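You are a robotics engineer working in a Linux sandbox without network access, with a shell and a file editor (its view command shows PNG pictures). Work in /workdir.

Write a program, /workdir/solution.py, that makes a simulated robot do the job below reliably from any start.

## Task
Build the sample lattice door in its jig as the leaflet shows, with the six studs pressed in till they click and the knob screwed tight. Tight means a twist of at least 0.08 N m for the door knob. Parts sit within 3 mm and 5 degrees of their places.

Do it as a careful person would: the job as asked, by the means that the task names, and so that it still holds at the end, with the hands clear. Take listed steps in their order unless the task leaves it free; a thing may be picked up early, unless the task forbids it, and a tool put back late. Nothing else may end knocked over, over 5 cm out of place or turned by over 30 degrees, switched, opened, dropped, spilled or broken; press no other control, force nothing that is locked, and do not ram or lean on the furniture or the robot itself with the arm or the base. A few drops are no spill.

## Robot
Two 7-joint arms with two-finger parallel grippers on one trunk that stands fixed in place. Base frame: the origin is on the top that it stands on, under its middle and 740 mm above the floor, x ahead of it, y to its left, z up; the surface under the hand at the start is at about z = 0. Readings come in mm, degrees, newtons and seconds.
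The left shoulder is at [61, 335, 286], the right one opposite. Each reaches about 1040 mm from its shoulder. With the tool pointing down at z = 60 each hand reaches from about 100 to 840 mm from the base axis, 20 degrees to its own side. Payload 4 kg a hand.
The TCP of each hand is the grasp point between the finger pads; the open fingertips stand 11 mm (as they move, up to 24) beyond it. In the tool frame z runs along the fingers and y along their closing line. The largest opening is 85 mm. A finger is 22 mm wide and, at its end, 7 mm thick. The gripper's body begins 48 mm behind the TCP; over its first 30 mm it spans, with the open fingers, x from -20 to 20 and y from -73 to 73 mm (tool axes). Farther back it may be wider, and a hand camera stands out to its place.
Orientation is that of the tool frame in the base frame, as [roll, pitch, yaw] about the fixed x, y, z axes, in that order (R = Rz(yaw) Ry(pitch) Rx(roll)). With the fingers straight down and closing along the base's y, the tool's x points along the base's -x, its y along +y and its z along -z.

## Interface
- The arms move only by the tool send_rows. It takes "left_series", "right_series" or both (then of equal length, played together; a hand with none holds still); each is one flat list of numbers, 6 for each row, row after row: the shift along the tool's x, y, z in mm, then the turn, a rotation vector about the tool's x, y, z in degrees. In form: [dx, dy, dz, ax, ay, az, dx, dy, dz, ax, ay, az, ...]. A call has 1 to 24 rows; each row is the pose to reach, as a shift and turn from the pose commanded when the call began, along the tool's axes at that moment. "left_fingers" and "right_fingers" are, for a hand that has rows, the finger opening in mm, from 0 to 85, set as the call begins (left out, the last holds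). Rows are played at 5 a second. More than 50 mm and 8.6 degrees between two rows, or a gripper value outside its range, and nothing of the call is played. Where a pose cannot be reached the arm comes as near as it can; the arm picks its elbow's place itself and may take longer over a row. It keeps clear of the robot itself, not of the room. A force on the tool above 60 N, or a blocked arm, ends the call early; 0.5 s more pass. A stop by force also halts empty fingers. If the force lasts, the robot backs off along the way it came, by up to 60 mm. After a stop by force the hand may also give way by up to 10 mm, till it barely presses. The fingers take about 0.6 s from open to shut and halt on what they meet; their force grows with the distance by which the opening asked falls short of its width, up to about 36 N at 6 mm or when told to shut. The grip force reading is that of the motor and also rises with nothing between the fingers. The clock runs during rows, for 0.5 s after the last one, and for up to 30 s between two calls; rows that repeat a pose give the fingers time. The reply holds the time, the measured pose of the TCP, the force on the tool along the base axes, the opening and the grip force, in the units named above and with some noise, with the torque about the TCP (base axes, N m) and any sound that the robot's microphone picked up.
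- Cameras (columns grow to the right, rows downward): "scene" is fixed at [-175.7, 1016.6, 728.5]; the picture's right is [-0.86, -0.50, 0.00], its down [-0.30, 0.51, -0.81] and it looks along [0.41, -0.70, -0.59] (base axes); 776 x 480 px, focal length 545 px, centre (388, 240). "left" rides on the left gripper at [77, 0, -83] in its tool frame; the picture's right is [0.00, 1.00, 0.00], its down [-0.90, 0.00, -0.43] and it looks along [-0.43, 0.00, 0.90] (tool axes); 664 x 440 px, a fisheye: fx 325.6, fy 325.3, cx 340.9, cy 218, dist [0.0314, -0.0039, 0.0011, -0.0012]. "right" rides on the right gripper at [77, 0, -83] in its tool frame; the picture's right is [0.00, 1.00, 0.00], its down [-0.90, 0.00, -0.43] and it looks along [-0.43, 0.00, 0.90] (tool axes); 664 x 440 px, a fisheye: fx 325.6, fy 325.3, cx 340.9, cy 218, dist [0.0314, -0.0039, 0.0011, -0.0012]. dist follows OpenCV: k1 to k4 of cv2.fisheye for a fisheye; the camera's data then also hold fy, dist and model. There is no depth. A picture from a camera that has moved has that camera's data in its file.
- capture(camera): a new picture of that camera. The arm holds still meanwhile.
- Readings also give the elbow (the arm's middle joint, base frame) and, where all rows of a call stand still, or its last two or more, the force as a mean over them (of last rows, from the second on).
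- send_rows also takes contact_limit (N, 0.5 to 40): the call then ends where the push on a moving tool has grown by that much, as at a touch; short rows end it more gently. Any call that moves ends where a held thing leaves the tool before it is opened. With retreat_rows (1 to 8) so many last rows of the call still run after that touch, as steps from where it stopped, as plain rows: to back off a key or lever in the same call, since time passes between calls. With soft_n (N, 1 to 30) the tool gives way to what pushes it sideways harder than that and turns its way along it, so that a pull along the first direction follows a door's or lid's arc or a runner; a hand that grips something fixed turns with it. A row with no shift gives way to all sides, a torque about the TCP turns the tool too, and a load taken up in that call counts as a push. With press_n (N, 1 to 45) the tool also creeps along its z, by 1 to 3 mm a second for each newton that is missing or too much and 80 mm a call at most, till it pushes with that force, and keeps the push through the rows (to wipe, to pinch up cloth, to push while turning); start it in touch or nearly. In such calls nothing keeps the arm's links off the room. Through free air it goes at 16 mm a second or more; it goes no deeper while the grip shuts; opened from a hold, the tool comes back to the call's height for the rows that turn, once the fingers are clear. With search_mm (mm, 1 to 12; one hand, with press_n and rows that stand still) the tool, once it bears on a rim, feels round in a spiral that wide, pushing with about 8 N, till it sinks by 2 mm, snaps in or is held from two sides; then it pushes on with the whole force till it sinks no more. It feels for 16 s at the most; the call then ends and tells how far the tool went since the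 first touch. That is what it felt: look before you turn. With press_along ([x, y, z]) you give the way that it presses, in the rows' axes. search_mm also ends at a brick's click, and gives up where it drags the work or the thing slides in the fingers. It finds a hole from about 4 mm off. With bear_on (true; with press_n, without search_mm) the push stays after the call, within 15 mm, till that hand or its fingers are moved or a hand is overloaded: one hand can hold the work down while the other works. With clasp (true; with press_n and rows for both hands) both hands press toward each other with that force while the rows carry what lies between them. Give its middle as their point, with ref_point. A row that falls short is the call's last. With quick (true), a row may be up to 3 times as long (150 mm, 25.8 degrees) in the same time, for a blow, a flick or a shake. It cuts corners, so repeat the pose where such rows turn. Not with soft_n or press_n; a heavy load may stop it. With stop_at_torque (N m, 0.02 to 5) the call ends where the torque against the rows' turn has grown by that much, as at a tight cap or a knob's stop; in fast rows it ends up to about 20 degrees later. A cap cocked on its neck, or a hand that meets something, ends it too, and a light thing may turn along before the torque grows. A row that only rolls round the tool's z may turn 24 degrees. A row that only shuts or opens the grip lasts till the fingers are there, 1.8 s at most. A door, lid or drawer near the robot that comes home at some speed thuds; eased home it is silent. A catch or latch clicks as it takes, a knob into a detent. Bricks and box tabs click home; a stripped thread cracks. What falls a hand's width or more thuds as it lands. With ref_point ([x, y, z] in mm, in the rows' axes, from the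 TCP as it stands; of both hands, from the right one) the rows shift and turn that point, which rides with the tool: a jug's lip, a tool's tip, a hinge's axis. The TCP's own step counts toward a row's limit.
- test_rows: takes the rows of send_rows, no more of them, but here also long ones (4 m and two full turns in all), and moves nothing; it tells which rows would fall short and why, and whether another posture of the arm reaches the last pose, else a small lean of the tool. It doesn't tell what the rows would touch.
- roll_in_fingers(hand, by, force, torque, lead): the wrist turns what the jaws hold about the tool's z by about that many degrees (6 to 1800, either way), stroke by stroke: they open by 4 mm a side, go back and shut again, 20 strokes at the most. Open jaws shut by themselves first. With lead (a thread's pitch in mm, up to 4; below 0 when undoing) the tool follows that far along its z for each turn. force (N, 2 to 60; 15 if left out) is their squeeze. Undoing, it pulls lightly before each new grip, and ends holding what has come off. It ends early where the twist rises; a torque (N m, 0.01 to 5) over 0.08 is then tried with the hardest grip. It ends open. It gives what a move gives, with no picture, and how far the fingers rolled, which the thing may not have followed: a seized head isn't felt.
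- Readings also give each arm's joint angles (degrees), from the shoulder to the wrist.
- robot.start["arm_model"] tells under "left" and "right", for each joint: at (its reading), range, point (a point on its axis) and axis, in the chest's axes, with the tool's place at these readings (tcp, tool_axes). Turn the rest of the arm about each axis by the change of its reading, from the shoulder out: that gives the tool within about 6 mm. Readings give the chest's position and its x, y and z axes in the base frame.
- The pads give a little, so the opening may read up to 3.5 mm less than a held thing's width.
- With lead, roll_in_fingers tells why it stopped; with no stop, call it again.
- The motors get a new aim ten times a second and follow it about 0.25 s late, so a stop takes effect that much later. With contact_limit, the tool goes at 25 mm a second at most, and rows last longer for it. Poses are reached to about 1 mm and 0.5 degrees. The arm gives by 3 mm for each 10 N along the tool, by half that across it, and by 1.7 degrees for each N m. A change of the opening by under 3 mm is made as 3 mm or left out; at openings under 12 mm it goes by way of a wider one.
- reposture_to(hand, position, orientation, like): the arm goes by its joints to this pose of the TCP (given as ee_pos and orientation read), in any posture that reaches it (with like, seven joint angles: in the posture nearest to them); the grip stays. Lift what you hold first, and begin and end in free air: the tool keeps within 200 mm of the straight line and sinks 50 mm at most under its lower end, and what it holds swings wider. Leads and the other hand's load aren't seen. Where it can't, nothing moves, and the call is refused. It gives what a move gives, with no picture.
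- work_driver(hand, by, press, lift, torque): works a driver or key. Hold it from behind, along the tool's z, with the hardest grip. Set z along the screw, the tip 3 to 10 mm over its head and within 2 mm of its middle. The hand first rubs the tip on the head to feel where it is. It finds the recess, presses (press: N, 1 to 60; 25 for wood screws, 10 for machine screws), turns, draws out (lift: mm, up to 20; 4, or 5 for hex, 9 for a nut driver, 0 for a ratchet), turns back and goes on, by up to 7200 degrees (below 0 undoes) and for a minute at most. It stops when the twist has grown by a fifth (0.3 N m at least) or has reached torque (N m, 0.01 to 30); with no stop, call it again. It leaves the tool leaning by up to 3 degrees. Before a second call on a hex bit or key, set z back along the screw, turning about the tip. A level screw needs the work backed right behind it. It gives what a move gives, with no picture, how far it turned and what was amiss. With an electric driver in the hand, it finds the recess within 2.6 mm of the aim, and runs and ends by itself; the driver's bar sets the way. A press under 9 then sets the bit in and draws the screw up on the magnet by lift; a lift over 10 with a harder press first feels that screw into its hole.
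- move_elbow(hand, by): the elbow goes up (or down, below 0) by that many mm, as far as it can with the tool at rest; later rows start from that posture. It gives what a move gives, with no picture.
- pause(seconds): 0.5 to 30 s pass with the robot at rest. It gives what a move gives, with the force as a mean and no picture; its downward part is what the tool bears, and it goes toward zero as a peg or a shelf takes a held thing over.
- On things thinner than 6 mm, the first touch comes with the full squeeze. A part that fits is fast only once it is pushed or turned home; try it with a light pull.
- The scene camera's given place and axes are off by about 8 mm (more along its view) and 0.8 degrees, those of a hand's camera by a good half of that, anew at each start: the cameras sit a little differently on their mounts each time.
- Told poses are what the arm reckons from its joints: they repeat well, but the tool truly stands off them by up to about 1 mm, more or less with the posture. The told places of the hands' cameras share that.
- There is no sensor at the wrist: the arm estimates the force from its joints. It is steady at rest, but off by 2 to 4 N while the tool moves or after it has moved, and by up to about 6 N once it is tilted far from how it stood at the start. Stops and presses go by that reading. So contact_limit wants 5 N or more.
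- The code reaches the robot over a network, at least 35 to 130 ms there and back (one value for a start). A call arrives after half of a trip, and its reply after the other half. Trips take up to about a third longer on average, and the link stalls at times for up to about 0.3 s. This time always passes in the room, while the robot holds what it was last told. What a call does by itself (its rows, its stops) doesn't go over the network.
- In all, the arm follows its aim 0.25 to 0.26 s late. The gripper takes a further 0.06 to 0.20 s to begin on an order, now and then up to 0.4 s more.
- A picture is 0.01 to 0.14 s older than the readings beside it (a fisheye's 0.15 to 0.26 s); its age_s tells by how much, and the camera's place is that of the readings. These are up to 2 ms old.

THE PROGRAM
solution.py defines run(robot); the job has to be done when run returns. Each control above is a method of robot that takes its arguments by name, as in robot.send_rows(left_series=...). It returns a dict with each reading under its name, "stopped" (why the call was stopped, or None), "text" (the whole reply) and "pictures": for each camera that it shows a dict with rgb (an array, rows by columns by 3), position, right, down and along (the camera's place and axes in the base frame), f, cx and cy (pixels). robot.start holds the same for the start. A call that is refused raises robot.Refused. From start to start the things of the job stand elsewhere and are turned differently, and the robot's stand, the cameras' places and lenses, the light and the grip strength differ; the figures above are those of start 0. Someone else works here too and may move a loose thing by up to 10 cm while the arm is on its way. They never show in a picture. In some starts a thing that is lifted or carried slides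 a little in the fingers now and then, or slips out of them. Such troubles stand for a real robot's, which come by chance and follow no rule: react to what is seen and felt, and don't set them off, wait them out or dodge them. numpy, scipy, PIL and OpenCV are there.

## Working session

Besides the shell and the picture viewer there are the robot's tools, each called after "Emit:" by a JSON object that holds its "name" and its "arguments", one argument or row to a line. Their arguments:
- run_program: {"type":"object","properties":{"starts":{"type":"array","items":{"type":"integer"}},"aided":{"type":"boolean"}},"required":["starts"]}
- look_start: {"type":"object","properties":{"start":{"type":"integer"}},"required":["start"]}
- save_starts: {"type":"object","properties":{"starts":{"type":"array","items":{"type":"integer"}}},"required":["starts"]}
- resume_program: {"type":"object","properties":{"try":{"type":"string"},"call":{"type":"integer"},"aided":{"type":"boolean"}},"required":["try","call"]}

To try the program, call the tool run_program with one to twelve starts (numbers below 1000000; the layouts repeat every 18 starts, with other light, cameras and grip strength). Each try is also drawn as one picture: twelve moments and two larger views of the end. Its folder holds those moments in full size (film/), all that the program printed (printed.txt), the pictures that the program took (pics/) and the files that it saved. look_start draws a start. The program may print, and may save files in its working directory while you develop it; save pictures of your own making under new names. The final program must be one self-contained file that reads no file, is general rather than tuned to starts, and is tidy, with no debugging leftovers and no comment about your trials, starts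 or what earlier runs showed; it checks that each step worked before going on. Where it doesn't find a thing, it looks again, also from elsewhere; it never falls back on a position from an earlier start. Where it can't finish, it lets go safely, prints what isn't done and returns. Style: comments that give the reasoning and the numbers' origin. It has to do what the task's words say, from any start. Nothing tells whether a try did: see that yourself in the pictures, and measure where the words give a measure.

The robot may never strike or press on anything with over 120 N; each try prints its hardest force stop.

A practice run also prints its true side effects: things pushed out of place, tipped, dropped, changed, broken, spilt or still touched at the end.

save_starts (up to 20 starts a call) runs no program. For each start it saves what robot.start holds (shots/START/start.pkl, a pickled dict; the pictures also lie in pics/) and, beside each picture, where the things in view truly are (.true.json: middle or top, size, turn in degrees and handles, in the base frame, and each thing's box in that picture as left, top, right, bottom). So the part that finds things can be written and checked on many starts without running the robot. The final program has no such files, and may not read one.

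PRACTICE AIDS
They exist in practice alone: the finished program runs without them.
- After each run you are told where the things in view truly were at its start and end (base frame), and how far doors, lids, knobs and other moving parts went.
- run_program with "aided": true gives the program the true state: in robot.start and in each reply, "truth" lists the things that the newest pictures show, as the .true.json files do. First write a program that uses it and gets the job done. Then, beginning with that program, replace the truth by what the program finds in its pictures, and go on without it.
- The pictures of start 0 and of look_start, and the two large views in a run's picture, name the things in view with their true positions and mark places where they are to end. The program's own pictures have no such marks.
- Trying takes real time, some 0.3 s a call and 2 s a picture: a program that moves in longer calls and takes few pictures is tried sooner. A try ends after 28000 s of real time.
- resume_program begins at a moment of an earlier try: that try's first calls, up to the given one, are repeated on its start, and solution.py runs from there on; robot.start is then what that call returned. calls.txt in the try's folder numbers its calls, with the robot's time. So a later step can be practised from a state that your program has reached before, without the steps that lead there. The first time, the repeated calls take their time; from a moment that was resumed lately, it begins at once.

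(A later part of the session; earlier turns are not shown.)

```bash
cd /workdir && cat src/i_job.py
```

```text
# ---------------------------------------------------------------------------
# Handling the parts
# ---------------------------------------------------------------------------

class Seat:
    """A part's place in the door's frame.  depth: how far it sinks between other things on its way there."""

    def __init__(self, kind, pose, depth, turns=(0,)):
        self.kind, self.pose, self.depth, self.turns = kind, pose, depth, turns
        self.thing, self.fast, self.failures = None, kind not in ("stud", "knob"), 0


def leaflet_steps():
    """The seats, step by step as the leaflet numbers them (its step 1 is the jig itself)."""
    either, any_way = (0, 180), range(0, 360, 15)
    return [
        [Seat("hinge stile", at(y=STILE_Y), 4), Seat("lock stile", at(y=-STILE_Y), 4)],
        [Seat(kind, flat(x, 0, 90), 10) for kind, x in zip(("kick rail", "lock rail", "head rail"), RAIL_X)],
        [Seat("stud", at(x, y, FRAME_TOP), STUD_SHANK, any_way) for y in (STILE_Y, -STILE_Y) for x in RAIL_X],
        [Seat("muntin", at(PANEL_X, 0, LAP_FLOOR), 10, either)],
        [Seat("panel", at(PANEL_X, y, LAP_FLOOR), 12, either) for y in (32.5, -32.5)],
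        [Seat("long bar", at(LATTICE_X, y, LAP_FLOOR), 10, either) for y in BAR_Y],
        [Seat("short bar", flat(x, 0, 90, LAP_FLOOR), 12, either) for x in BAR_X],
        [Seat("knob", at(PIN_X, PIN_Y - STILE_Y, FRAME_TOP), PIN_TOP - FRAME_TOP, range(0, 360, 30))],
    ]


STUD_HANGS = 9.5  # a stud is let go that far over its seat, with the pads' lowest corner 2 mm over the rail
THREAD = 5.5  # the knob's thread meets the pin's that far over the stile; its pitch is 1 mm
STROKE = 120  # degrees that the wrist turns the knob in one go
TWIST = 0.2  # N m: the task asks for 0.08, and the arm reads a twist only to about 0.1


class Handler(Planner):
    def __init__(self, robot):
        super().__init__(robot)
        self.held = None  # the plan whose thing is in the fingers

    # --- Looking closely

    def inspect(self, thing, picture, kinds):
        """Measure a loose thing and its neighbours anew, for someone may have moved them.  False if it is gone."""
        self.take_stock([picture])
        if thing not in self.loose:
            return False
        for other in self.loose:
            if other is not thing and solids_of([other]).gap(solids_of([thing]), 40) < 40:
                seen, quality, _ = self.refit(other, [picture], [other.kind])
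                if quality > SURE and seen.pose[:3, 0] @ other.pose[:3, 0] > 0:
                    other.expect(seen.pose, seen.spread)
        # Rails and stiles differ by a few pockets, each worth about 4 in evidence.  In doubt, look from more sides.
        pictures = [picture]
        for twists in ((45, 90, 0), (-90, -135, 180), (135, -45), None):
            seen, quality, lead = self.refit(thing, pictures, kinds)
            trace("inspected", seen.kind, step_between(thing.pose, seen.pose), quality, lead)  # DBG
            if not twists or (quality > SURE and (lead > 6 or len(FAMILY_OF[thing.kind].kinds) == 1)):
                break
            pictures += filter(None, [self.look(thing.place, 190, twists=twists)])
        if quality <= SURE:
            self.loose.remove(thing)
            self.lost = thing
            self.find_lost()
            return False
        thing.kind = seen.kind
        thing.expect(seen.pose, seen.spread)
        return True

    def refit(self, thing, pictures, kinds):
        rest = [other for other in self.things if other is not thing]
        return identify(pictures, FAMILY_OF[thing.kind], thing.pose, rest, kinds, [thing.roll])

    def measure_held(self, plan):
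        """The held thing's pose against the door, from one picture that shows them both, and its agreement."""
        arm, thing = plan.arm, plan.thing
        picture = arm.picture()
        thing.pose = arm.pose @ plan.in_hand
        self.align(picture, thing)
        tool = picture.told @ picture.slack.pose @ inverse(arm.camera)
        # The pads fix the thing across them; along them it may have slid and tipped.  One picture tells little
        # of a small round thing's distance and tilt, so that is taken to be as it was picked unless it clearly isn't.
        across, turned = np.abs(plan.as_picked[1, :3]) > 0.9, isinstance(thing.shape, Turned)
        sliding = np.where(np.abs(plan.goal[2, :3]) > 0.9, 1.2, 0.5) if turned else 3

        def fit(pose, leeway, tipping):
            seen = Thing(thing.kind, pose, np.r_[np.where(across, 0.5, sliding), np.where(across, 3 - 2 * turned, 0.5)], thing.roll)
            search([picture], seen, self.fitted, np.r_[leeway * ~across, tipping * across])
            if tipping:
                seen.expect(seen.pose, seen.spread)
            refine([picture], [seen], [seen], self.fitted, (3, 2, 2))
            return seen.pose, *agreement([picture], seen, self.fitted)

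        picked = tool @ plan.as_picked
        fits = [fit(picked, 3, 0) if turned else fit(picked, 7, 6)]
        if turned:
            pivot = at(*apply(plan.grasp.pose, (0, 0, fingertip(plan.grasp.width) - 6)))
            tips = [stepped(at(), np.r_[0, 0, 0, angle * across]) for angle in (45, 65, 85, -70, -90)]
            fits += [fit(picked, 7, 0)] + [fit(picked @ pivot @ tip @ inverse(pivot), 7, 9) for tip in tips]
        elif fits[0][1] < SURE + 0.1:
            fits.append(fit(picked, 20, 17))
        best = max(fits, key=lambda entry: entry[2])
        pose, quality, _ = best if best[2] > fits[0][2] + 5 else fits[0]
        thing.pose = pose if quality > 0.3 else picked
        plan.in_hand = inverse(tool) @ thing.pose
        trace("in hand", step_between(plan.as_picked, plan.in_hand).round(2).tolist(), quality, best[2] - fits[0][2])  # DBG
        return thing.pose

    def misfit(self, thing, pictures):
        """How far the worst corner of a thing lies from where it belongs; infinite if it isn't seen near there."""
        others = [other for other in self.things if other is not thing]
        seen = Thing(thing.kind, thing.pose, (1.5, 1.5, 3, 1, 2, 1) if isinstance(thing.shape, Blocks) else (2,) * 6)
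        search(pictures, seen, others, (2, 2, 4, 0, 3, 0))
        refine(pictures, [seen], [seen], others, (3, 2, 2))
        quality, error = agreement(pictures, seen, others)[0], length(seen.corners - thing.corners).max()
        trace("misfit", thing.kind, step_between(thing.pose, seen.pose).round(2).tolist(), error, quality)  # DBG
        return error if quality > SURE else math.inf

    # --- Taking and carrying

    def pick(self, plan):
        arm, thing = plan.arm, plan.thing
        arm.arrive(raised(plan.pick, 22), 20, opening=plan.opening)
        arm.move(plan.pick, 5, contact_limit=7)
        if arm.pose[2, 3] > plan.pick[2, 3] + 2:
            raise Mishap(f"the fingers met something on their way down to the {thing.kind}")
        arm.set_fingers(0)
        gripped = abs(arm.width - plan.grasp.width) < 3.5
        # A long part that someone has pushed along its length feels the same, so it takes a look to tell.
        if gripped and isinstance(thing.shape, Blocks) and self.setbacks[arm, plan.grasp] < 2:
            picture, seen = arm.picture(), Thing(thing.kind, arm.pose @ plan.in_hand, (3, 1, 1, 1, 2, 1), thing.roll)
            search([picture], seen, (), (6, 1, 2, 0, 0, 0))
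            refine([picture], [seen], [seen], (), (3, 2))
            gripped = agreement([picture], seen, ())[0] > 0.36
            trace("gripped", agreement([picture], seen, ())[0])  # DBG
        if not gripped:
            arm.set_fingers(max(plan.opening, arm.width + 4))
            raise Mishap(f"the fingers did not close on the {thing.kind} as they should")
        self.loose.remove(thing)
        self.held = plan
        self.carry(rows_between(arm.aim, plan.over_pick, 15))

    def holding(self):
        arm = self.held.arm
        return abs(arm.width - self.held.grasp.width) < 4.5 and "left the tool" not in arm.text

    def carry(self, rows):
        self.held.arm.glide(rows)
        self.check_hold()

    def check_hold(self):
        if not self.holding():
            raise Mishap(f"the {self.held.thing.kind} is no longer held")

    def carry_over(self, plan):
        arm = plan.arm
        # Gently, so that a part that slips out of the fingers does not tumble far.
        route = arm.way_to(plan.over_place, plan.carried, self.obstacles(arm), 28)
        if not route:
            raise Mishap(f"there is no way for the {plan.thing.kind}")
        maybe_drop(self, plan, route[0])  # DBG
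        self.carry(route[0])

    def let_go(self, plan, spare):
        """Open by no more than the neighbours allow, and back away upward."""
        arm = plan.arm
        plan.thing.pose = arm.pose @ plan.in_hand
        arm.set_fingers(plan.grasp.width + spare)
        self.held, self.lost = None, plan.thing
        arm.lift(16, 6)
        arm.lift(max(5, plan.over_place[2, 3] - arm.aim[2, 3]), 25, opening=plan.wide)

    def lay_down(self, plan):
        arm = plan.arm
        if plan.goal[2, 2] < 0.9:
            arm.move(raised(plan.place, 4), 6, contact_limit=7)
            self.let_go(plan, 8)
            return self.find_lost()
        arm.move(raised(plan.place, 16), 20)
        self.check_hold()
        arm.move(raised(plan.place, -2), 3, contact_limit=5)
        self.check_hold()
        self.let_go(plan, 8)
        plan.thing.expect(plan.goal, ON_BENCH)
        self.loose.append(plan.thing)
        self.lost = None

    # --- Fitting

    def line_up(self, plan, clear):
        """Bring the held thing that far over its goal, by sight.  Gives the tool's pose with the thing at its goal."""
        arm = plan.arm
        for _ in range(3):
            seen = self.measure_held(plan)
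            if length(step_between(plan.as_picked, plan.in_hand)[3:]) > 20:
                raise Mishap(f"the {plan.thing.kind} has tipped in the fingers")
            change, there = step_between(seen, raised(plan.goal, clear)), plan.goal @ inverse(seen) @ arm.pose
            # What the arm is off its aim partly stays with it and partly changes with each move.
            aim = there @ stepped(at(), step_between(arm.pose, arm.aim) / 2)
            self.carry(rows_between(arm.aim, raised(aim, clear), 12))
            if length(change[:3]) < 1.5 and length(change[3:]) < 1:
                break
        return aim, there[2, 3]

    def lower(self, plan, aim, level):
        """Go down till something is felt.  Gives the height that is left."""
        plan.arm.move(aim, 2.5, contact_limit=6)
        self.check_hold()
        trace("lowered", plan.arm.pose[2, 3] - level)  # DBG
        return plan.arm.pose[2, 3] - level

    def insert(self, plan):
        """Lower a wooden part into its laps or pockets, which leave it about 0.4 mm all round, or the knob on its pin."""
        arm, seat = plan.arm, plan.seat
        rests = THREAD + 1 if seat.kind == "knob" else 0
        for attempt in range(4):
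            aim, level = self.line_up(plan, seat.depth + 5)
            if self.lower(plan, raised(aim, -2), level) > rests + 1:
                arm.rub(6, plan.goal[:3, 3], 1.5 + attempt / 2)
                self.check_hold()
                trace("rubbed", arm.pose[2, 3] - level)  # DBG
            if arm.pose[2, 3] < level + rests + 1.5:
                return self.let_go(plan, 10 if rests else 4.5)
            self.carry(rows_between(arm.aim, raised(arm.aim, seat.depth + 6), 6))
        raise Mishap(f"the {seat.kind} does not go into its place")

    def insert_stud(self, plan):
        """The stud's point leads it in from 1 mm off; failing that, try round about."""
        arm = plan.arm
        # Toward and away from the camera first, for that way its place is least sure.
        for shift in ((0, 0), (0, -1), (0, 1), (1, 0), (-1, 0), (0, -2.2), (0, 2.2), (0, 0)):
            aim, level = self.line_up(plan, 12)
            # However the stud sits between them, the fingers go down to the same height.
            slid = step_between(plan.as_picked, plan.in_hand)[0]
            aim = raised(at(*plan.goal[:3, 1:3] @ shift) @ aim, slid)
            if self.lower(plan, aim, level + slid) < 2:
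                # A stud that has missed may also tip over in the fingers without being felt.
                point = apply(inverse(plan.goal) @ self.measure_held(plan), (-STUD_SHANK, 0, 7))
                if math.hypot(point[1], point[2] - 7) < 5:
                    return self.let_go(plan, 10)
            self.carry(rows_between(arm.aim, raised(aim, 12), 5))
        raise Mishap("the stud does not find its hole")

    # --- Work with the shut fingertips

    def touch(self, point, over=14):
        """Bring the shut fingertips of some hand down on this point.  Gives the arm, and its pose if they were on it."""
        options, things = [], solids_of(self.things)
        for arm, tilt, turn in itertools.product(self.arms, (0, 6, -6, 12, -12, 20, -20), range(0, 360, 30)):
            pose = at(*point) @ Grasp(0, 0, turn=turn, pitch=tilt).pose
            strain = self.strain(arm, raised(pose, 4), 0, arm.fixtures + arm.column + things, 1)
            if strain is not None:
                way = step_between(arm.pose, pose)
                options.append((strain + 1.5 * abs(tilt) + length(way[3:]) / 20 + 12 * (not self.other(arm).parked), arm, pose))
        for _, arm, pose in sorted(options, key=lambda option: option[0])[:20]:
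            if self.travel(arm, raised(pose, over + 16), 0):
                arm.arrive(raised(pose, over), 20, 1.2)
                arm.move(raised(pose, -7), 3, contact_limit=5)
                trace("touched", arm.pose[2, 3] - pose[2, 3], round(math.degrees(math.acos(min(1, -pose[2, 2])))))  # DBG
                return arm, pose
        raise Mishap("no arm gets over the spot")

    def top_of(self, thing, x):
        point = apply(thing.pose, (x, 0, 0))
        return np.r_[point[:2], solids_of([thing]).tops(point[None])]

    def press_home(self, thing):
        """Feel toward both ends whether a wooden part lies as low as it should, and rub it in where it doesn't."""
        reach, sound = 0.6 * bounds(thing.shape)[1][0], 0
        for x in (reach, -reach) * 2:
            arm, pose = self.touch(self.top_of(thing, x), 20)
            height = arm.pose[2, 3] - pose[2, 3]
            if 1.5 < height < 11:
                arm.rub(8, thing.place, 2)
                sound, height = 0, arm.pose[2, 3] - pose[2, 3]
                trace("rubbed", height)  # DBG
            arm.lift(30)
            sound = sound + 1 if abs(height) < 1.8 else 0
            if sound == 2 or not -4 < height < 11:
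                break
        return sound == 2

    def drag(self, thing, shift):
        """The fingertips grip wood better than the bench does."""
        arm, _ = self.touch(self.top_of(thing, 25 * ("stile" in thing.kind)))
        arm.press(7, [arm.aim] * 3)
        arm.press(7, rows_between(arm.aim, shift @ arm.aim, 4))
        arm.lift(40, 8)
        thing.expect(shift @ thing.pose, ON_BENCH)

    def press_stud(self, seat):
        """Push the head down till it clicks; push fits take 5 to 45 N."""
        clicks = sum(arm.clicks for arm in self.arms)
        arm, _ = self.touch(apply(self.door @ seat.pose, (0, 0, STUD_HEAD)))
        for force in (20, 32, 45, 45):
            arm.press(force, [arm.aim] * 7)
            seat.fast = sum(arm.clicks for arm in self.arms) > clicks
            if seat.fast:
                break
        trace("stud pressed", force, seat.fast, arm.pose[2, 3])  # DBG
        arm.lift(35)
        if not seat.fast:
            raise Mishap("a stud does not click")

    # --- The knob

    def reach_round(self, head):
        """Bring an open hand down round the knob's head, as nearly along the pin as an arm can be there.

        Gives the arm, its pose, and whether the hand stands upright with room to turn all the way round.
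        """
        options = []
        for arm, lean, side in itertools.product(self.arms, range(8), range(0, 360, 30)):
            # The pads bear on the head 4.5 mm from their tips.
            poses = [at(*head) @ rz(side) @ ry(lean) @ rz(-turn) @ DOWN @ at(z=4.5 - fingertip(24)) for turn in range(0, 360, 15)]
            ease = min(arm.ease(poses[0]), arm.ease(raised(poses[0], -THREAD)), arm.ease(raised(poses[0], 35)))
            if ease > 1.8 and (lean or not side):
                clear = np.array([hand_solids(38).along(pose).gap(arm.fixtures + arm.column) > 0 for pose in poses])
                free = clear.all() and not lean
                for i, pose in enumerate(poses):
                    # A stroke goes on from the pose in which the hand stands.
                    if np.roll(clear, 2 - i)[:STROKE // 15 + 5].all():
                        cost = 10 * lean + 15 * (not free) + max(0, 20 - ease) + length(step_between(arm.pose, pose)[3:]) / 60
                        options.append((cost, arm, pose, free))
        for _, arm, pose, free in sorted(options, key=lambda option: option[0])[:60]:
            for approach in self.approaches(arm, raised(pose, 35), 36):
                if -130 < approach[2][6] < (120 if free else 140 - STROKE):
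                    self.go(arm, approach, 36)
                    arm.arrive(raised(pose, 20), 20)
                    arm.move(pose, 5, contact_limit=7)
                    if arm.pose[2, 3] > pose[2, 3] + 2:
                        raise Mishap("the fingers met something on their way down to the knob")
                    return arm, pose, free
        raise Mishap("no arm gets round the knob")

    def tighten(self, seat):
        """Roll the knob in the fingers till the twist rises, then feel that it has come down on the stile."""
        arm, pose, free = self.reach_round(apply(self.door @ seat.pose, (0, 0, 19.5 + 4)))
        # A cramped or leaning hand makes single strokes, and is set back on the knob after each.
        angle = 720 if free else STROKE
        for turned in range(angle, 10 * 360, angle):
            arm.read(self.robot.roll_in_fingers(hand=arm.name, by=float(angle), force=15.0, torque=TWIST, lead=1.0))
            arm.aim, arm.opening, reason = arm.pose, arm.width, arm.text.partition("stopped:")[2]
            trace_move(arm, pose, {})  # DBG
            if reason:
                break
            if not free:
                arm.move(raised(pose, -min(4, turned / 360)))
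        arm.set_fingers(36)
        arm.lift(35, 8)
        if "rose to the torque" not in reason:
            raise Mishap("the knob does not get tight")
        seat.thing.pose = self.door @ seat.pose
        arm, pose = self.touch(apply(self.door @ seat.pose, (0, 0, bounds(SHAPES["knob"])[1][2])))
        # The flat of leaning fingertips meets the dome after their corner has passed it.
        seat.fast = arm.pose[2, 3] < pose[2, 3] + 1.5 - 9 * length(pose[:2, 2])
        arm.lift(30)
        if not seat.fast:
            raise Mishap("the knob is not yet down on the stile")
```

```bash
cd /workdir && cat src/j_job.py; cat dev/dbg.py
```

```text
# ---------------------------------------------------------------------------
# The job
# ---------------------------------------------------------------------------

class Job(Handler):
    def __init__(self, robot):
        super().__init__(robot)
        self.steps = leaflet_steps()
        self.due = []  # the seats of the step under way
        self.plan = None  # the plan under way
        self.mishap = None  # what went wrong last, till the hands have recovered from it

    def goals_for(self, seat, thing):
        """The poses in which the fingers may let go of the thing."""
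        hanging = at(z=STUD_HANGS) @ inverse(STUD_AXIS) if seat.kind == "stud" else inverse(KNOB_AXIS) if thing.roll else at()
        return [self.door @ seat.pose @ rz(turn) @ hanging for turn in seat.turns]

    def direct_options(self, seat, thing):
        return self.options(thing, self.goals_for(seat, thing), grasps_for(thing.kind, thing.roll, True))

    def choose(self, seats, things):
        """The easiest plan that brings one of the things to one of the seats, or else nearer to that; or None."""
        self.ways, choices = {}, []
        for thing in things:
            # The seat of its own kind, or else of a kind that it may turn out to be on a closer look.
            seat = min(seats, key=lambda seat: seat.kind != thing.kind)
            thing.kind = seat.kind
            if thing.roll and isinstance(thing.shape, Blocks):
                plan = self.plan_to_roll_over(thing)
                if plan:
                    return plan
            else:
                choices.append((self.direct_options(seat, thing) if seat in self.due else [], thing, seat))
        # A thing that lies on top of others goes first, for it may be in the way.
        for group in ([choice for choice in choices if (choice[1].place[2] < 3) == low] for low in (False, True)):
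            for options, _, seat in sorted(group, key=lambda choice: choice[0][0][0] if choice[0] else math.inf):
                plan = self.first_passable(options)
                if plan:
                    plan.seat = seat
                    return plan
            for _, thing, seat in group:
                plan = self.plan_by_way_of_bench(thing, self.goals_for(seat, thing))
                if plan:
                    return plan
        return None

    def make_room(self, things):
        """No arm can take any of these: make sure that this is so by a fresh look, and drag one out."""
        thing = things[0]
        self.loose.remove(thing)
        self.loose.append(thing)
        picture = self.look(thing.place, 190)
        if picture and not self.inspect(thing, picture, [thing.kind]):
            return
        shift = isinstance(thing.shape, Blocks) and not self.takers(thing) and self.way_out(thing)
        if shift is None or shift is False:
            raise Mishap(f"no arm can take a {thing.kind} to its place")
        self.drag(thing, shift)

    def parts_for(self, seats):
        family = FAMILY_OF[seats[0].kind]
        if not any(thing.kind in family.kinds for thing in self.loose):
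            self.find_lost() if self.lost else self.seek([family], self.plan.pick[:3, 3] if self.plan else self.jig.place)
        things = [thing for thing in self.loose if thing.kind in family.kinds]
        if not things:
            raise Mishap(f"no {seats[0].kind} is to be seen")
        return things

    def fit_next(self, seats, things):
        """Take one of the things to one of the seats, or to a spot on the bench from which that can be done."""
        plan = self.choose(seats, things)
        if plan:
            self.plan, things = plan, [plan.thing]
            trace("PLAN", plan.thing.kind, plan.arm.name, "seat" if plan.seat else "detour", plan.thing.place, plan.grasp.pose[:3, 3], plan.grasp.cost)  # DBG
            self.go(plan.arm, plan.approach, plan.wide)
            if not self.inspect(plan.thing, plan.arm.picture(), sorted({seat.kind for seat in seats})):
                return
            plan = self.choose(seats, things)
        if not plan:
            return self.make_room(things)
        self.plan = plan
        self.go(plan.arm, plan.approach, plan.wide)
        self.pick(plan)
        self.carry_over(plan)
        if not plan.seat:
            return self.lay_down(plan)
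        self.insert_stud(plan) if plan.seat.kind == "stud" else self.insert(plan)
        if not self.confirm(plan, plan.arm.picture()):
            self.find_lost()
            raise Mishap(f"the {plan.seat.kind} does not sit in its place")

    def confirm(self, plan, picture):
        """Enter the plan's thing as fitted if it is seen in its seat; where the look leaves doubt, feel."""
        seat = plan.seat
        pose = {"stud": raised(plan.goal, -STUD_HANGS), "knob": raised(self.door @ seat.pose, THREAD)}.get(seat.kind, plan.goal)
        thing = Thing(seat.kind, pose)
        self.align(picture, thing)
        if not self.sits(seat, thing, [picture]):
            return False
        seat.thing, self.lost = thing, None
        self.fitted.append(thing)
        return True

    def sits(self, seat, thing, pictures):
        """A wooden part that has not dropped in is too high by its seat's depth, and pictures tell heights to 2 mm."""
        error = self.misfit(thing, pictures)
        if isinstance(thing.shape, Blocks):
            return error < 0.45 * seat.depth or self.press_home(thing)
        return error < 6  # a stud or knob that stands there at all is in its hole or on its pin

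    def recover(self):
        """After a mishap: raise the hands clear, find what has fallen, and lay down what is still held."""
        plan, fallen = self.held, self.held and not self.holding()
        if fallen:
            plan.thing.pose = plan.arm.pose @ plan.in_hand
            self.held, self.lost = None, plan.thing
            trace("DROPPED", plan.thing.kind, plan.thing.place)  # DBG
            plan.arm.set_fingers(plan.opening)
        for arm in self.arms:
            lowest = hand_solids(arm.opening).along(arm.pose)
            lowest = (lowest.poses[:, 2, 3] - lowest.extents[:, 2]).min()
            if lowest < CARRY + 20:
                arm.move(raised(arm.aim, CARRY + 22 - lowest), 10)
        if fallen:
            over_seat = plan.seat and length(plan.thing.place[:2] - plan.goal[:2, 3]) < 8
            picture = over_seat and self.look(plan.goal[:3, 3], 170)
            if not (picture and self.confirm(plan, picture)):
                self.find_lost()
        elif plan:
            self.put_aside(plan)

    def put_aside(self, plan):
        arm = plan.arm
        for spot in itertools.islice(self.free_spots(plan.thing, arm.pose[:3, 3]), 200):
            aside = Plan(arm, plan.thing, plan.grasp, plan.opening, spot)
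            fixed = arm.fixtures + arm.column + solids_of(self.things)
            if self.strain(arm, aside.place, plan.grasp.width + 8, fixed, 1) is not None and arm.route(
                    arm.joints, arm.aim, aside.over_place, aside.carried, self.obstacles(arm)):
                self.carry_over(aside)
                return self.lay_down(aside)
        # With no way to a free spot, it is set down on whatever is below.
        arm.move(raised(arm.aim, -120), 4, contact_limit=5)
        self.let_go(plan, 8)
        self.find_lost()

    def persist(self, done, action, tries):
        """Go on with the action till the step is done, and recover from whatever goes wrong on the way."""
        for _ in range(tries):
            try:
                if self.mishap:
                    self.recover()
                self.mishap = None
                if not done():
                    action()
                if done():
                    return
            except Exception as error:  # a refused call or a failed fit is no more a reason to give up than a slip
                print("Trying again:", error)
                trace("MISHAP", error if isinstance(error, Mishap) else traceback.format_exc())  # DBG
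                self.mishap = error
                if self.plan and "left the tool" not in str(error):
                    self.setbacks[self.plan.arm, self.plan.grasp] += 1
        raise Mishap(self.mishap or "no headway is made")

    def fasten(self, seat):
        """Press a stud in or screw the knob on.  If that fails, see whether it is still there."""
        try:
            self.press_stud(seat) if seat.kind == "stud" else self.tighten(seat)
        except Mishap:
            self.recover()
            thing, seat.failures = seat.thing, seat.failures + 1
            pictures = self.two_looks(thing.place, 190)
            # The head of a toppled stud may lie just where it should stand, so the two have to be weighed.
            fallen, quality = self.fallen_fit(pictures, thing, 25)
            standing = self.misfit(thing, pictures) < 9
            evidence = [agreement(pictures, pose, self.things[:1])[1] for pose in (thing, fallen)]
            trace("standing", standing, evidence, quality, fallen.place)  # DBG
            if pictures and (not standing or seat.kind == "stud" and evidence[1] > evidence[0] + 10):
                self.fitted.remove(thing)
                self.lost, seat.thing = thing, None
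            elif seat.failures == 3:
                print(f"In doubt: a {seat.kind} stands in its place, but gave no sign of being fast")
                seat.fast = True
            raise

    def advance(self, seats):
        empty = [seat for seat in seats if not seat.thing]
        if empty:
            self.fit_next(empty, self.parts_for(empty))
        else:
            self.fasten(next(seat for seat in seats if not seat.fast))

    def clear_jig(self):
        """Studs that lie awkwardly beside the jig are moved first, while the frame is not yet in the hand's way."""
        seats = [seat for seat in itertools.chain(*self.steps) if seat.kind == "stud"]

        def awkward():
            return [thing for thing in self.loose if thing.kind == "stud"
                    and solids_of([thing]).gap(solids_of([self.jig]), 20) < 20 and not self.direct_options(seats[0], thing)]

        with contextlib.suppress(Mishap):
            self.persist(lambda: not awkward(), lambda: self.fit_next(seats, awkward()), len(awkward()) + 2)

    def check_door(self):
        """A last look at all the parts from two sides, and a closer one at each that this does not show well."""
        def views(target, distance):
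            pictures = self.two_looks(target, distance)
            for picture in pictures:
                self.align(picture)
            return pictures

        whole = views(self.door[:3, 3], 260)
        # The stiles lie under all else by now, and the studs hold them.
        for seat in itertools.chain(*self.steps[1:]):
            if self.misfit(seat.thing, whole) > 3.5 and not self.sits(seat, seat.thing, views(seat.thing.place, 190)):
                print(f"In doubt: a {seat.kind} does not seem to sit in its place")

    def build(self):
        self.persist(lambda: self.surveyed, self.first_survey, 3)
        dump(self)  # DBG
        self.clear_jig()
        for seats in self.steps:
            self.due = seats
            # Each part may need a detour and fastening, with as many tries again for mishaps and some to spare.
            self.persist(lambda: all(seat.thing and seat.fast for seat in seats), lambda: self.advance(seats), 5 * len(seats) + 8)
        self.check_door()

    def stand_down(self):
        """Leave nothing in the fingers, and the hands clear of the bench."""
        def park():
            for arm in self.arms * bool(self.jig):
                self.park(arm)

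        self.recover()
        self.persist(lambda: not self.jig or all(arm.parked for arm in self.arms), park, 3)


def run(robot):
    job = Job(robot)
    for part in (job.build, job.stand_down):
        try:
            part()
        except (Mishap, robot.Refused) as mishap:
            print("Stopped:", mishap)
    undone = [seat.kind + (" (not fast)" if seat.thing else "")
              for seat in itertools.chain(*job.steps) if not (seat.thing and seat.fast)]
    print("Not done: " + ", ".join(undone) if undone else "The door is built.")


# ---- development only ----
import pickle, time, traceback
np.set_printoptions(precision=1, suppress=True, linewidth=220)
_LOG = []
_ST = {"clock": 0.0, "n": 0}
def trace(*a):
    if not _LOG: _LOG.append(open("log.txt", "w"))
    print("%6.1f" % _ST["clock"], *[round(float(x), 2) if isinstance(x, (float, np.floating)) else x for x in a], file=_LOG[0], flush=True)
def _extra(text):
    return [l[:300] for l in text.split("\n") if l.strip() and not l.startswith(("clock", "left_", "right_", "chest", "left joints", "right joints", "stops so far"))]
def trace_move(arm, aim, options):
    r = arm.reply; _ST["clock"] = r["clock"]; d = arm.pose[:3, 3] - aim[:3, 3]
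    o = {k[:7]: v for k, v in options.items() if k not in ("press_along", "ref_point")}
    trace("  .", arm.name[0], arm.pose[:3, 3], "d", d, round(length(step_between(aim, arm.pose)[3:]), 1), "F", np.array(r[arm.name + "_force"]), "w", arm.width, *(["M", str(r[arm.name + "_moment"]), "g", r[arm.name + "_grasp_force"]] if _ST.get("M") else []), o or "", np.round(arm.joints).astype(int), _extra(arm.text) or "")
_PICS = []
def trace_picture(arm, picture):
    _ST["n"] += 1; picture.number = _ST["n"]; _PICS.append((arm.name, arm.width, arm.pose, arm.mount.pose)); trace("  picture", _ST["n"], arm.name)
    pickle.dump(_PICS, open("pics.pk", "wb"))
def dump(bench, name="state.pk"):
    pickle.dump({"jig": bench.jig.pose, "leaflet": bench.leaflet, "loose": [(t.kind, t.pose) for t in bench.loose], "fitted": [(t.kind, t.pose) for t in bench.fitted], "mounts": [a.mount.pose for a in bench.arms]}, open(name, "wb"))
def maybe_drop(job, plan, rows): pass
```

```bash
cd /workdir && cat dev/t42.py; echo ------; cat dev/t41.py | head -40; echo ------; cat dev/fake.py; echo -----; cat dev/t11.py; cat dev/dry.sh; ls; ls runs | tail -30
```

```text
from lib import *
D=pickle.load(open('/tmp/held.pk','rb')); PP={}
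def pic(run,n):
    if run not in PP: PP[run]=run_pictures(run)
    return PP[run][n-1]()
def fit(p,kind,pose,ranges,spread,reaches=(3,2,2)):
    t=Thing(kind,pose,spread); search([p],t,(),ranges); t.expect(t.pose,spread); refine([p],[t],[t],(),reaches); return (t.pose,*agreement([p],t,()))
def grip(p,kind,pose):
    t=Thing(kind,pose,(3,1.5,.7,.7,.5,1)); search([p],t,(),(6,1.5,0,0,0,1)); refine([p],[t],[t],(),(3,2,2)); return (t.pose,*agreement([p],t,()))
if __name__=='__main__':
  part=int(sys.argv[1])
  for c in D[part::2]:
    if c['cost']>6 or c['z']>3: continue
    p=pic(c['run'],c['n']); tool=p.told@inverse(CAMERA_IN_TOOL)
    pose,q,e=grip(p,c['kind'],tool@c['picked']); ref=last=inverse(tool)@pose
    s='%s %6.0f %-11s %s q%.2f'%(c['run'][9:],c['t'],c['kind'],step_between(c['picked'],ref)[[0,1,2,4]].round(1),q)
    for n,t,contact,old in [x for x in c['pics'] if not x[2]][:2]:
        p=pic(c['run'],n); tool=p.told@inverse(CAMERA_IN_TOOL)
        h0=fit(p,c['kind'],tool@last,(1,.7,0,0,0,.5),(1,.5,.7,.5,.7,.5))
        h1=fit(p,c['kind'],h0[0],(7,0,7,0,6,0),(3,.5,3,.5,3,.5))
        f=lambda h:str(step_between(ref,inverse(tool)@h[0])[[0,2,4]].round(1))
        s+=' | %s %.2f'%(f(h0),h0[1])
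        if h1[2]>h0[2]+1.5: s+=' ** %s %.2f +%.1f'%(f(h1),h1[1],h1[2]-h0[2])
    print(s.replace('[ ','[').replace('  ',' '),flush=True)
------
"""dataset of wooden picks: (run, kind, grip picture, as_picked, [(picture, time, after contact, old fit)])"""
from lib import *
import re
out=[]
for run in sorted(glob.glob('../runs/018_start*'))+glob.glob('../runs/017_start*'):
    run=run.split('/')[-1]; P=run_pictures(run); cur=None
    for l in open(f'../runs/{run}/log.txt'):
        w=l.split()
        if len(w)<3: continue
        if w[1]=='PLAN':
            m=re.match(r'.*PLAN (.*) (left|right) (seat|detour) \[(.*?)\]',l); kind=m[1]; place=np.array(m[4].split(),float); cur=None
        if w[1]=='inspected': kind=re.match(r'.*inspected (.*?) \[',l)[1]
        if w[1]=='picture': n=int(w[2])
        if w[1]=='gripped':
            p=P[n-1](); tool=p.told@inverse(CAMERA_IN_TOOL); c=[]
            for g in grasps_for(kind,0,True):
                pose=tool@inverse(g.pose); tilt=math.degrees(math.acos(min(1,pose[2,2])))
                c.append((length(pose[:2,3]-place[:2])+3*tilt+abs(pose[2,3]-place[2]),g,pose))
            c.sort(key=lambda e:e[0]); best=[]
            for cost,g,pose in c[:4]:
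                if cost<c[0][0]+3:
                    t=Thing(kind,pose,(3,1,1,1,1,1)); search([p],t,(),(4,1.5,1,0,0,1)); refine([p],[t],[t],(),(3,2)); best.append((agreement([p],t,())[1],cost,g))
            _,cost,g=max(best,key=lambda e:e[0])
            cur=dict(run=run,kind=kind,n=n,picked=inverse(g.pose),pics=[],cost=cost,z=place[2],t=float(w[0])); out.append(cur); contact=0
        if w[1]=='lowered': contact+=1 if cur else 0
        if w[1]=='in' and cur: cur['pics'].append((n,float(w[0]),contact,l[l.index('['):].strip()))
pickle.dump(out,open('/tmp/held.pk','wb')); print(len(out),sum(len(c['pics']) for c in out), sum(c['cost']>6 for c in out))
------
# kinematic stand-in for the robot (no pictures, no contacts)
from lib import *
class Fake:
    def __init__(s,start):
        s.start=pickle.load(open(f'/workdir/shots/{start}/start.pkl','rb')); s.now=dict(s.start); s.arms={h:Arm(s,h) for h in HANDS}; s.rows=0; s.calls=0; s.worst=99
    def put(s,h,T,q):
        s.now[h+'_ee_pos']=list(T[:3,3]); s.now[h+'_orientation']=list(Rotation.from_matrix(T[:3,:3]).as_euler('xyz',degrees=True)); s.now[h+'_joint angles']=list(q); s.arms[h].read(s.now)
    def send_rows(s,**k):
        h='left' if 'left_series' in k else 'right'; a=s.arms[h]; V=np.reshape(k[h+'_series'],(-1,6)); P=[stepped(a.pose,v) for v in V]
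        for x,y in zip([a.pose]+P,P):
            d=step_between(x,y); assert length(d[:3])<50 and (length(d[3:])<8.6 or length(d[3:5])<.1),d
        lim=a.limits; a.limits=lim*0+(-999,999); Q=a.follow(a.joints,P); a.limits=lim; assert Q,'lost'
        s.worst=min(s.worst,min(np.minimum(q-lim[:,0],lim[:,1]-q).min() for q in Q))
        if h+'_fingers' in k: s.now[h+'_grip_width']=k[h+'_fingers']
        s.put(h,P[-1],Q[-1]); s.rows+=len(P); s.calls+=1; s.now['clock']+=len(P)*.2+.6; return dict(s.now)
    def reposture_to(s,hand,position,orientation,like):
        s.put(hand,s.arms[hand].chain(np.array(like))[0],np.array(like,float)); s.now['clock']+=3; s.calls+=1; s.reps=getattr(s,'reps',0)+1; return dict(s.now)
-----
# dry run of the planner on surveyed layouts
from fake import *
L=[]
sol.trace=lambda *a:L.append(' '.join(str(x) for x in a)); sol.trace_move=sol.dump=lambda *a:None
def go(S):
    st=pickle.load(open(f'../states/{S}.pk','rb')); r=Fake(S); j=Job(r); t=time.time(); out=[]
    j.jig=Thing('jig',st['jig']); j.furnish(st['leaflet']); j.loose=[Thing(k,T,ON_BENCH) for k,T in st['loose']]
    for a in j.arms: r.reposture_to(a.name,0,0,a.rest); a.read(r.now); a.aim=a.pose; a.parked=True
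    Arm.picture=lambda s:None; j.surveyed=True; j.inspect=lambda *a:True; j.misfit=lambda *a:0; j.seek=j.align=j.check_door=lambda *a:None
    j.measure_held=lambda p:p.arm.pose@p.in_hand; j.lower=lambda p,aim,l:(p.arm.move(aim),0)[1]; sol.agreement=lambda *a:(1,1); sol.search=sol.refine=lambda *a:None
    sf=Arm.set_fingers
    def pick(p,old=j.pick):
        v=p.grasp.pose; out.append('%s%s:%s%d/%d'%(p.thing.kind[:2],'*' if p.goal[2,3]<5 else '',p.arm.name[0],v[0,3]+v[0,2]*24,round(math.degrees(math.acos(-v[2,2])))))
        r.next=p.grasp.width; old(p)
    def send(old=r.send_rows,**k):
        for h in HANDS:
            if k.get(h+'_fingers')==0: k[h+'_fingers']=getattr(r,'next',0)
        o=old(**k); o['text']='heard: snap'; return o
    r.send_rows=send; j.pick=pick
    def up(*a,old=j.touch):
        arm,T=old(*a); out.append('P%s%d'%(arm.name[0],round(math.degrees(math.acos(min(1,-T[2,2])))))); return arm,T
    def rr(*a,old=j.reach_round):
        arm,T,f=old(*a); out.append('K%s%d%s'%(arm.name[0],round(math.degrees(math.acos(min(1,-T[2,2])))),'' if f else 'c')); return arm,T,f
    j.touch=up; j.reach_round=rr; r.roll_in_fingers=lambda **k:dict(r.now,text='stopped: rose to the torque')
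    def persist(done,action,n):
        for i in range(n):
            if done(): return
            action()
    j.persist=persist
    def rec():
        raise Mishap(L[-1])
    j.recover=rec
    try: j.build()
    except Mishap as e:
        out.append('FAIL '+str(e)); pickle.dump({'loose':[(t.kind,t.pose) for t in j.loose],'fitted':[(t.kind,t.pose) for t in j.fitted],'now':r.now,'open':[[x.thing is None for x in st_] for st_ in j.steps],'parked':[a.parked for a in j.arms]},open(f'/tmp/fail{S}.pk','wb'))
    print(S,round(r.now['clock']),'s',round(time.time()-t),'cpu',getattr(r,'reps',0),'rep',' '.join(out),flush=True)
for S in map(int,sys.argv[1:]): go(S)
#!/bin/bash
# dry.sh starts... : two at a time, 150 s each at most
cd /workdir/dev; python3 -c "import lib"; printf '%s\n' "$@" | xargs -P2 -I{} sh -c 'timeout 280 python3 t11.py {} 2>&1 | tail -1 | grep . || echo {} TIMEOUT'
dev
lay.py
pics
runs
shots
solution.py
src
start0
states
013_start4
013_start5
013_start6
013_start7
013_start9
014_start10
014_start16
014_start2
014_start3
014_start7
015_start15
015_start2
015_start3
015_start7
016_start15
016_start6
017_start15
017_start6
018_start0
018_start1
018_start10
018_start13
018_start16
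018_start17
018_start2
018_start3
018_start4
018_start5
018_start7
018_start9
```

```bash
cd /workdir && cat dev/lib.py; cat dev/lg.sh dev/mv.sh dev/t44.py dev/build.py dev/ed.py
```

```text
import sys,glob,json,pickle,time
import numpy as np, cv2
np.set_printoptions(precision=2,suppress=True,linewidth=190)
_src=''.join(open(f).read() for f in sorted(glob.glob('/workdir/src/[a-z]_*.py')))
_src+=open('/workdir/dev/dbg.py').read()
if open('/tmp/sol.py').read()!=_src: open('/tmp/sol.py','w').write(_src)
sys.path.insert(0,'/tmp')
from sol import *
import sol
def data(f):
    c=json.load(open(f.replace('.png','.json'))); c['rgb']=cv2.imread(f)[:,:,::-1].copy(); return c
def save(n,im): cv2.imwrite('/workdir/pics/'+n,np.clip(im,0,255).astype(np.uint8)[:,:,::-1])
def draw(p,things,sc=2,others=None,mask=True):
    im=cv2.resize(p.rgb,None,fx=sc,fy=sc,interpolation=cv2.INTER_CUBIC)
    if mask:
        cs,_=cv2.findContours(cv2.resize(p.usable,None,fx=sc,fy=sc,interpolation=cv2.INTER_NEAREST),cv2.RETR_LIST,cv2.CHAIN_APPROX_SIMPLE); cv2.drawContours(im,cs,-1,(255,0,255),1)
    for t in things:
        e=Edges(p,t,things if others is None else others)
        for u in e.pixels: cv2.circle(im,(int(((u[0]+.5)*sc-.5)*4),int(((u[1]+.5)*sc-.5)*4)),3,(0,0,255),-1,cv2.LINE_AA,2)
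    return im
def crop(p,t,half=45,sc=3,others=()):
    u=p.project(t.pose[:3,3]); im=cv2.copyMakeBorder(draw(p,[t],sc,others),*[half*sc]*4,cv2.BORDER_CONSTANT)
    x,y=np.clip(u,0,np.array(p.rgb.shape[1::-1])-1).astype(int)*sc; return im[y:y+2*half*sc,x:x+2*half*sc]
def tile(ims,n):
    ims=list(ims); ims+=[np.zeros_like(ims[0])]*(-len(ims)%n); return np.vstack([np.hstack(ims[i:i+n]) for i in range(0,len(ims),n)])
def run_pictures(run,final=True):
    """all hand pictures of a run, with the survey's last mounts"""
    d=f'/workdir/runs/{run}'; P=pickle.load(open(d+'/pics.pk','rb'))
    fs=[f for f in sorted(glob.glob(d+'/pics/*.png'),key=lambda f:int(f.split('/')[-1].split('_')[0])) if 'scene' not in f and not f.split('/')[-1].startswith('000')]
    try: M=dict(zip(HANDS,pickle.load(open(d+'/state.pk','rb'))['mounts']))
    except Exception: M={p[0]:p[3] for p in P}
    M={h:Frame(m) for h,m in M.items()}
    return [lambda f=f,p=p:Picture(data(f),M[p[0]],p[1]) for f,p in zip(fs,P)]
#!/bin/bash
# lg.sh run_start [from to] : log without moves
grep -v "^ *[0-9.]*   \. \|proposal\|  fits\|picture\| found \|aligned\|calibration" /workdir/runs/$1/log.txt | awk -v a=${2:-0} -v b=${3:-99999} '$1>=a && $1<=b' | cut -c1-170
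#!/bin/bash
awk -v a=$2 -v b=$3 '$1>=a && $1<=b' /workdir/runs/$1/log.txt | grep -v "proposal\|  fits" | sed 's/  */ /g; s/\[ /[/g' | cut -c1-${4:-230}
from lib import *
run=sys.argv[1]; P=run_pictures(run)
save('p.png',tile([P[int(n)-1]().rgb for n in sys.argv[2:]],2))
import glob,sys,re
src=''.join(open(f).read() for f in sorted(glob.glob('/workdir/src/[a-z]_*.py')))
if sys.argv[1:]==['final']: src=''.join(l for l in src.splitlines(True) if '# DBG' not in l)
else: src+=open('/workdir/dev/dbg.py').read()+''.join(open('/workdir/dev/'+f).read() for f in sys.argv[1:])
open('/workdir/solution.py','w').write(src); compile(src,'solution.py','exec'); print(len(src.splitlines()),'lines')
def edit(p,*pairs):
    p='/workdir/'+p; s=open(p).read()
    for a,b in pairs:
        if isinstance(a,tuple):
            i=s.index(a[0]); j=s.index(a[1],i) if a[1] else len(s); s=s[:i]+b+s[j:]
        else:
            assert s.count(a)==1,(p,a,s.count(a)); s=s.replace(a,b)
    open(p,'w').write(s)
```

```bash
cd /workdir && grep -h -B0 "touched\|rubbed" runs/018_start*/log.txt | awk '{print $2,$3,$4}' | awk '$1=="touched"{printf "%s/%s ",$2,$3}' | fold -w 200; echo; for s in 2 17; do echo == $s; bash dev/lg.sh 018_start$s | grep -v "in hand\|inspected\|gripped" | sed -n '60,100p'; done
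```

```text
0.26/0 4.16/0 0.46/0 3.96/0 0.46/0 3.96/0 0.26/0 4.16/0 0.36/0 4.06/0 0.56/0 4.06/0 0.26/0 3.76/0 0.26/0 3.86/0 0.26/0 3.76/0 0.26/0 3.86/0 4.06/0 -1.04/0 -1.04/0 -1.04/0 0.36/0 0.46/0 0.46/0 0.26/0 0
.46/0 0.36/0 -1.14/0 -1.14/0 -1.84/0 4.06/0 0.26/0 3.86/0 0.26/0 3.66/0 10.56/0 9.66/0 10.36/0 6.46/0 1.96/0 7.16/0 2.06/0 0.38/0 3.78/0 0.48/0 3.98/0 3.88/0 0.33/12 3.98/0 0.33/12 -1.02/0 -0.87/12 0.
58/0 0.48/0 0.48/0 0.48/0 -0.43/6 0.48/0 1.08/0 7.38/0 1.08/0 7.28/0 10.48/0 8.58/0 10.38/0 7.98/0 -1.21/0 -1.31/0 0.39/0 0.39/0 0.19/0 0.39/0 0.29/0 -1.02/6 -1.31/0 -1.31/0 -2.11/0 -1.41/0 -1.41/0 -1
.08/0 -1.08/0 0.62/0 0.52/0 0.52/0 0.62/0 0.52/0 0.42/0 -1.68/0 -1.33/0 -1.23/0 -1.23/0 -1.33/0 0.27/0 0.27/0 0.17/0 0.27/0 0.27/0 0.07/0 -2.23/0 3.41/0 -0.19/0 3.31/0 -0.39/0 -1.39/0 -1.39/0 9.31/0 1
.61/0 9.01/0 1.91/0 0.51/0 0.81/0 0.31/0 -0.71/6 0.41/0 0.41/0 -1.29/0 -1.29/0 -2.09/0 4.61/0 8.21/0 4.71/0 8.21/0 -0.77/0 -0.77/0 -0.57/0 -0.67/0 1.23/0 1.03/0 1.23/0 0.93/0 1.13/0 0.73/0 -1.47/0 2.3
4/0 2.24/0 2.14/0 2.34/0 -0.76/0 -0.66/0 0.84/0 0.94/0 0.84/0 0.94/0 0.74/0 0.84/0 -0.66/0 -0.66/0 -1.66/0 -1.1/0 -1.1/0 -1.31/6 -0.9/0 0.7/0 0.4/0 0.4/0 0.3/0 0.5/0 -2.56/20 0.63/0 4.43/0 0.63/0 4.23
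/0 4.43/0 0.53/0 4.43/0 0.73/0 4.03/0 0.63/0 4.23/0 0.83/0 -0.67/0 -0.67/0 4.33/0 0.63/0 4.13/0 0.33/0 4.33/0 0.43/0 4.43/0 0.63/0 -0.87/0 -0.77/0 9.53/0 2.33/0 9.73/0 2.53/0 9.63/0 1.93/0 9.63/0 2.13
/0 0.83/0 0.83/0 0.63/0 0.73/0 0.83/0 0.83/0 -1.87/0 -0.7/0 -0.7/0 -0.4/0 -0.5/0 0.9/0 1.0/0 1.0/0 0.9/0 1.0/0 0.8/0 -0.8/0 -0.7/0 6.9/0 -3.4/0 6.8/0 -3.5/0 
== 2
 675.2 rubbed 3.67
 682.1 lowered 8.47
 687.4 rubbed 2.97
 694.9 lowered 8.93
 700.2 rubbed 3.43
 706.4 lowered -0.82
 710.3 misfit kick rail [0.01, -0.17, -0.05, -0.93, -0.09, -0.31] 0.75 0.72
 710.3 PLAN lock rail left seat [246.  523.9  -0. ] [ 4.2 -0.  37.9] 5.0
 732.0 lowered 10.82
 737.4 rubbed -2.98
 741.1 misfit lock rail [0.83, -0.18, -1.46, 0.67, -0.77, 0.06] 2.9 0.69
 741.1 PLAN stud left seat [ 75.5 631.6   0.1] [13.1  0.  28.5] 18.0
 771.2 lowered -0.86
 776.1 misfit stud [0.8, 0.52, -0.4, -0.06, 0.22, -0.01] 1.1 0.74
 776.1 PLAN stud left seat [552.2 473.3   0. ] [13.1  0.  28.5] 18.0
 812.9 lowered -0.1
 817.4 misfit stud [0.63, 0.64, -0.31, -0.08, 0.1, -0.06] 0.99 0.74
 817.4 PLAN stud left seat [564.5 580.8   0. ] [13.1  0.  28.5] 18.0
 860.1 lowered 0.9
 864.4 misfit stud [0.76, -0.31, -0.94, 0.04, 0.3, -0.16] 1.36 0.71
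 864.4 PLAN stud left seat [351.  651.7   0.1] [13.1  0.  28.5] 18.0
 891.4 lowered -0.07
 896.2 misfit stud [0.86, -0.57, -0.27, 0.07, 0.23, -0.04] 1.14 0.74
 896.2 PLAN stud left seat [164.2 392.2   0.2] [14.5  0.  28.4] 30.0
 937.2 lowered -0.69
 941.3 misfit stud [0.68, -0.15, -0.12, 0.02, 0.35, -0.13] 0.82 0.72
 941.3 PLAN stud left detour [127.6 538.4   0. ] [18.5 -0.  24.6] 33.5
 967.3 PLAN stud left seat [204.7 460.2   0. ] [13.1  0.  28.5] 18.0
1006.9 lowered 1.26
1011.1 misfit stud [0.87, 0.27, -0.36, -0.03, 0.33, -0.05] 1.08 0.72
1019.0 touched 0.51 0
1020.9 stud pressed 20 True 67.9
1027.0 touched 0.81 0
1028.9 stud pressed 20 True 67.9
1035.4 touched 0.31 0
1037.4 stud pressed 20 True 68.0
1058.2 touched -0.71 6
1060.2 stud pressed 20 True 67.7
1066.3 touched 0.41 0
1070.2 stud pressed 32 True 67.7
1076.5 touched 0.41 0
== 17
 849.6 PLAN muntin left seat [225.5 319.5  -0. ] [13.2  0.  30. ] 16.0
 872.2 lowered 5.36
 877.6 rubbed 4.76
 885.5 lowered 8.59
 890.9 rubbed 2.29
 899.3 lowered 0.97
 902.7 misfit muntin [-1.1, 0.42, 1.87, -0.02, -0.99, 0.67] 3.19 0.59
 902.7 PLAN panel right seat [ 554.4 -544.8   -0. ] [-0.  -0.  34.2] 0.0
 936.0 lowered -0.67
 939.4 misfit panel [0.17, 0.36, -0.58, 0.06, 0.56, 0.38] 1.27 0.69
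 939.4 PLAN panel right seat [ 153.9 -482.3    0.1] [17.1 -0.  34.9] 22.5
 968.5 lowered -0.5
 971.9 misfit panel [0.29, -0.14, 1.36, 0.35, -1.45, -0.24] 2.59 0.72
 971.9 PLAN long bar right seat [ 389.1 -461.1    0.1] [-4.3  0.  29. ] 5.0
 994.4 lowered -2.15
 997.9 misfit long bar [0.48, 0.34, -1.17, 0.08, 0.46, 0.05] 2.06 0.78
 997.9 PLAN long bar right seat [ 377.9 -646.6    0.3] [-0.  -0.  27.4] 0.0
1025.5 lowered -0.38
1028.9 misfit long bar [-0.1, 0.06, -0.98, 0.09, -0.3, 0.19] 1.51 0.76
1028.9 PLAN short bar right seat [ 327.1 -452.6    0.4] [ 4.3  0.  29. ] 5.0
1055.8 lowered 0.19
1059.1 misfit short bar [-0.72, -0.17, -0.27, 0.01, -0.93, -0.32] 1.61 0.67
1059.1 PLAN short bar right seat [ 216.4 -559.2    0.4] [ 4.3  0.  29. ] 5.0
1084.2 lowered -1.96
1087.5 misfit short bar [-0.57, -0.42, -1.14, 0.22, -0.48, -0.06] 1.87 0.64
1087.5 PLAN short bar right seat [ 224.3 -396.1   -0. ] [ 8.5  0.  29.7] 10.0
1110.2 lowered -2.0
1113.5 misfit short bar [-0.82, -0.27, -1.39, -0.03, -0.21, -0.18] 1.84 0.53
1113.5 PLAN knob right seat [  82.7 -587.9    0.1] [ 4.3  0.  41.1] 5.0
1139.5 lowered 5.24
1142.9 misfit knob [0.4, 2.23, 1.57, 0.51, -0.06, -0.01] 2.83 0.75
1349.5 touched -2.23 0
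1355.2 misfit kick rail [-0.01, 1.1, -0.79, 0.02, -0.17, 0.03] 1.49 0.73
1355.2 misfit lock rail [-0.07, 0.43, -0.32, 1.04, -0.02, -0.09] 0.83 0.72
1355.2 misfit head rail [0.04, -0.18, -0.16, 0.3, -0.09, 0.08] 0.55 0.66
1355.2 misfit stud [0.04, -0.2, 0.26, 0.03, 0.01, 0.01] 0.34 0.65
1355.2 misfit stud [0.47, -0.14, 0.22, 0.02, 0.01, -0.07] 0.55 0.73
1355.2 misfit stud [0.59, 0.19, 0.25, -0.02, -0.02, 0.09] 0.69 0.74
1355.2 misfit stud [0.6, -0.36, 0.46, 0.05, 0.12, -0.35] 0.92 0.75
1355.2 misfit stud [0.65, -0.57, 0.08, 0.07, 0.17, -0.01] 0.91 0.76
1355.2 misfit stud [0.22, 0.3, 0.07, -0.04, 0.08, 0.13] 0.43 0.72
```

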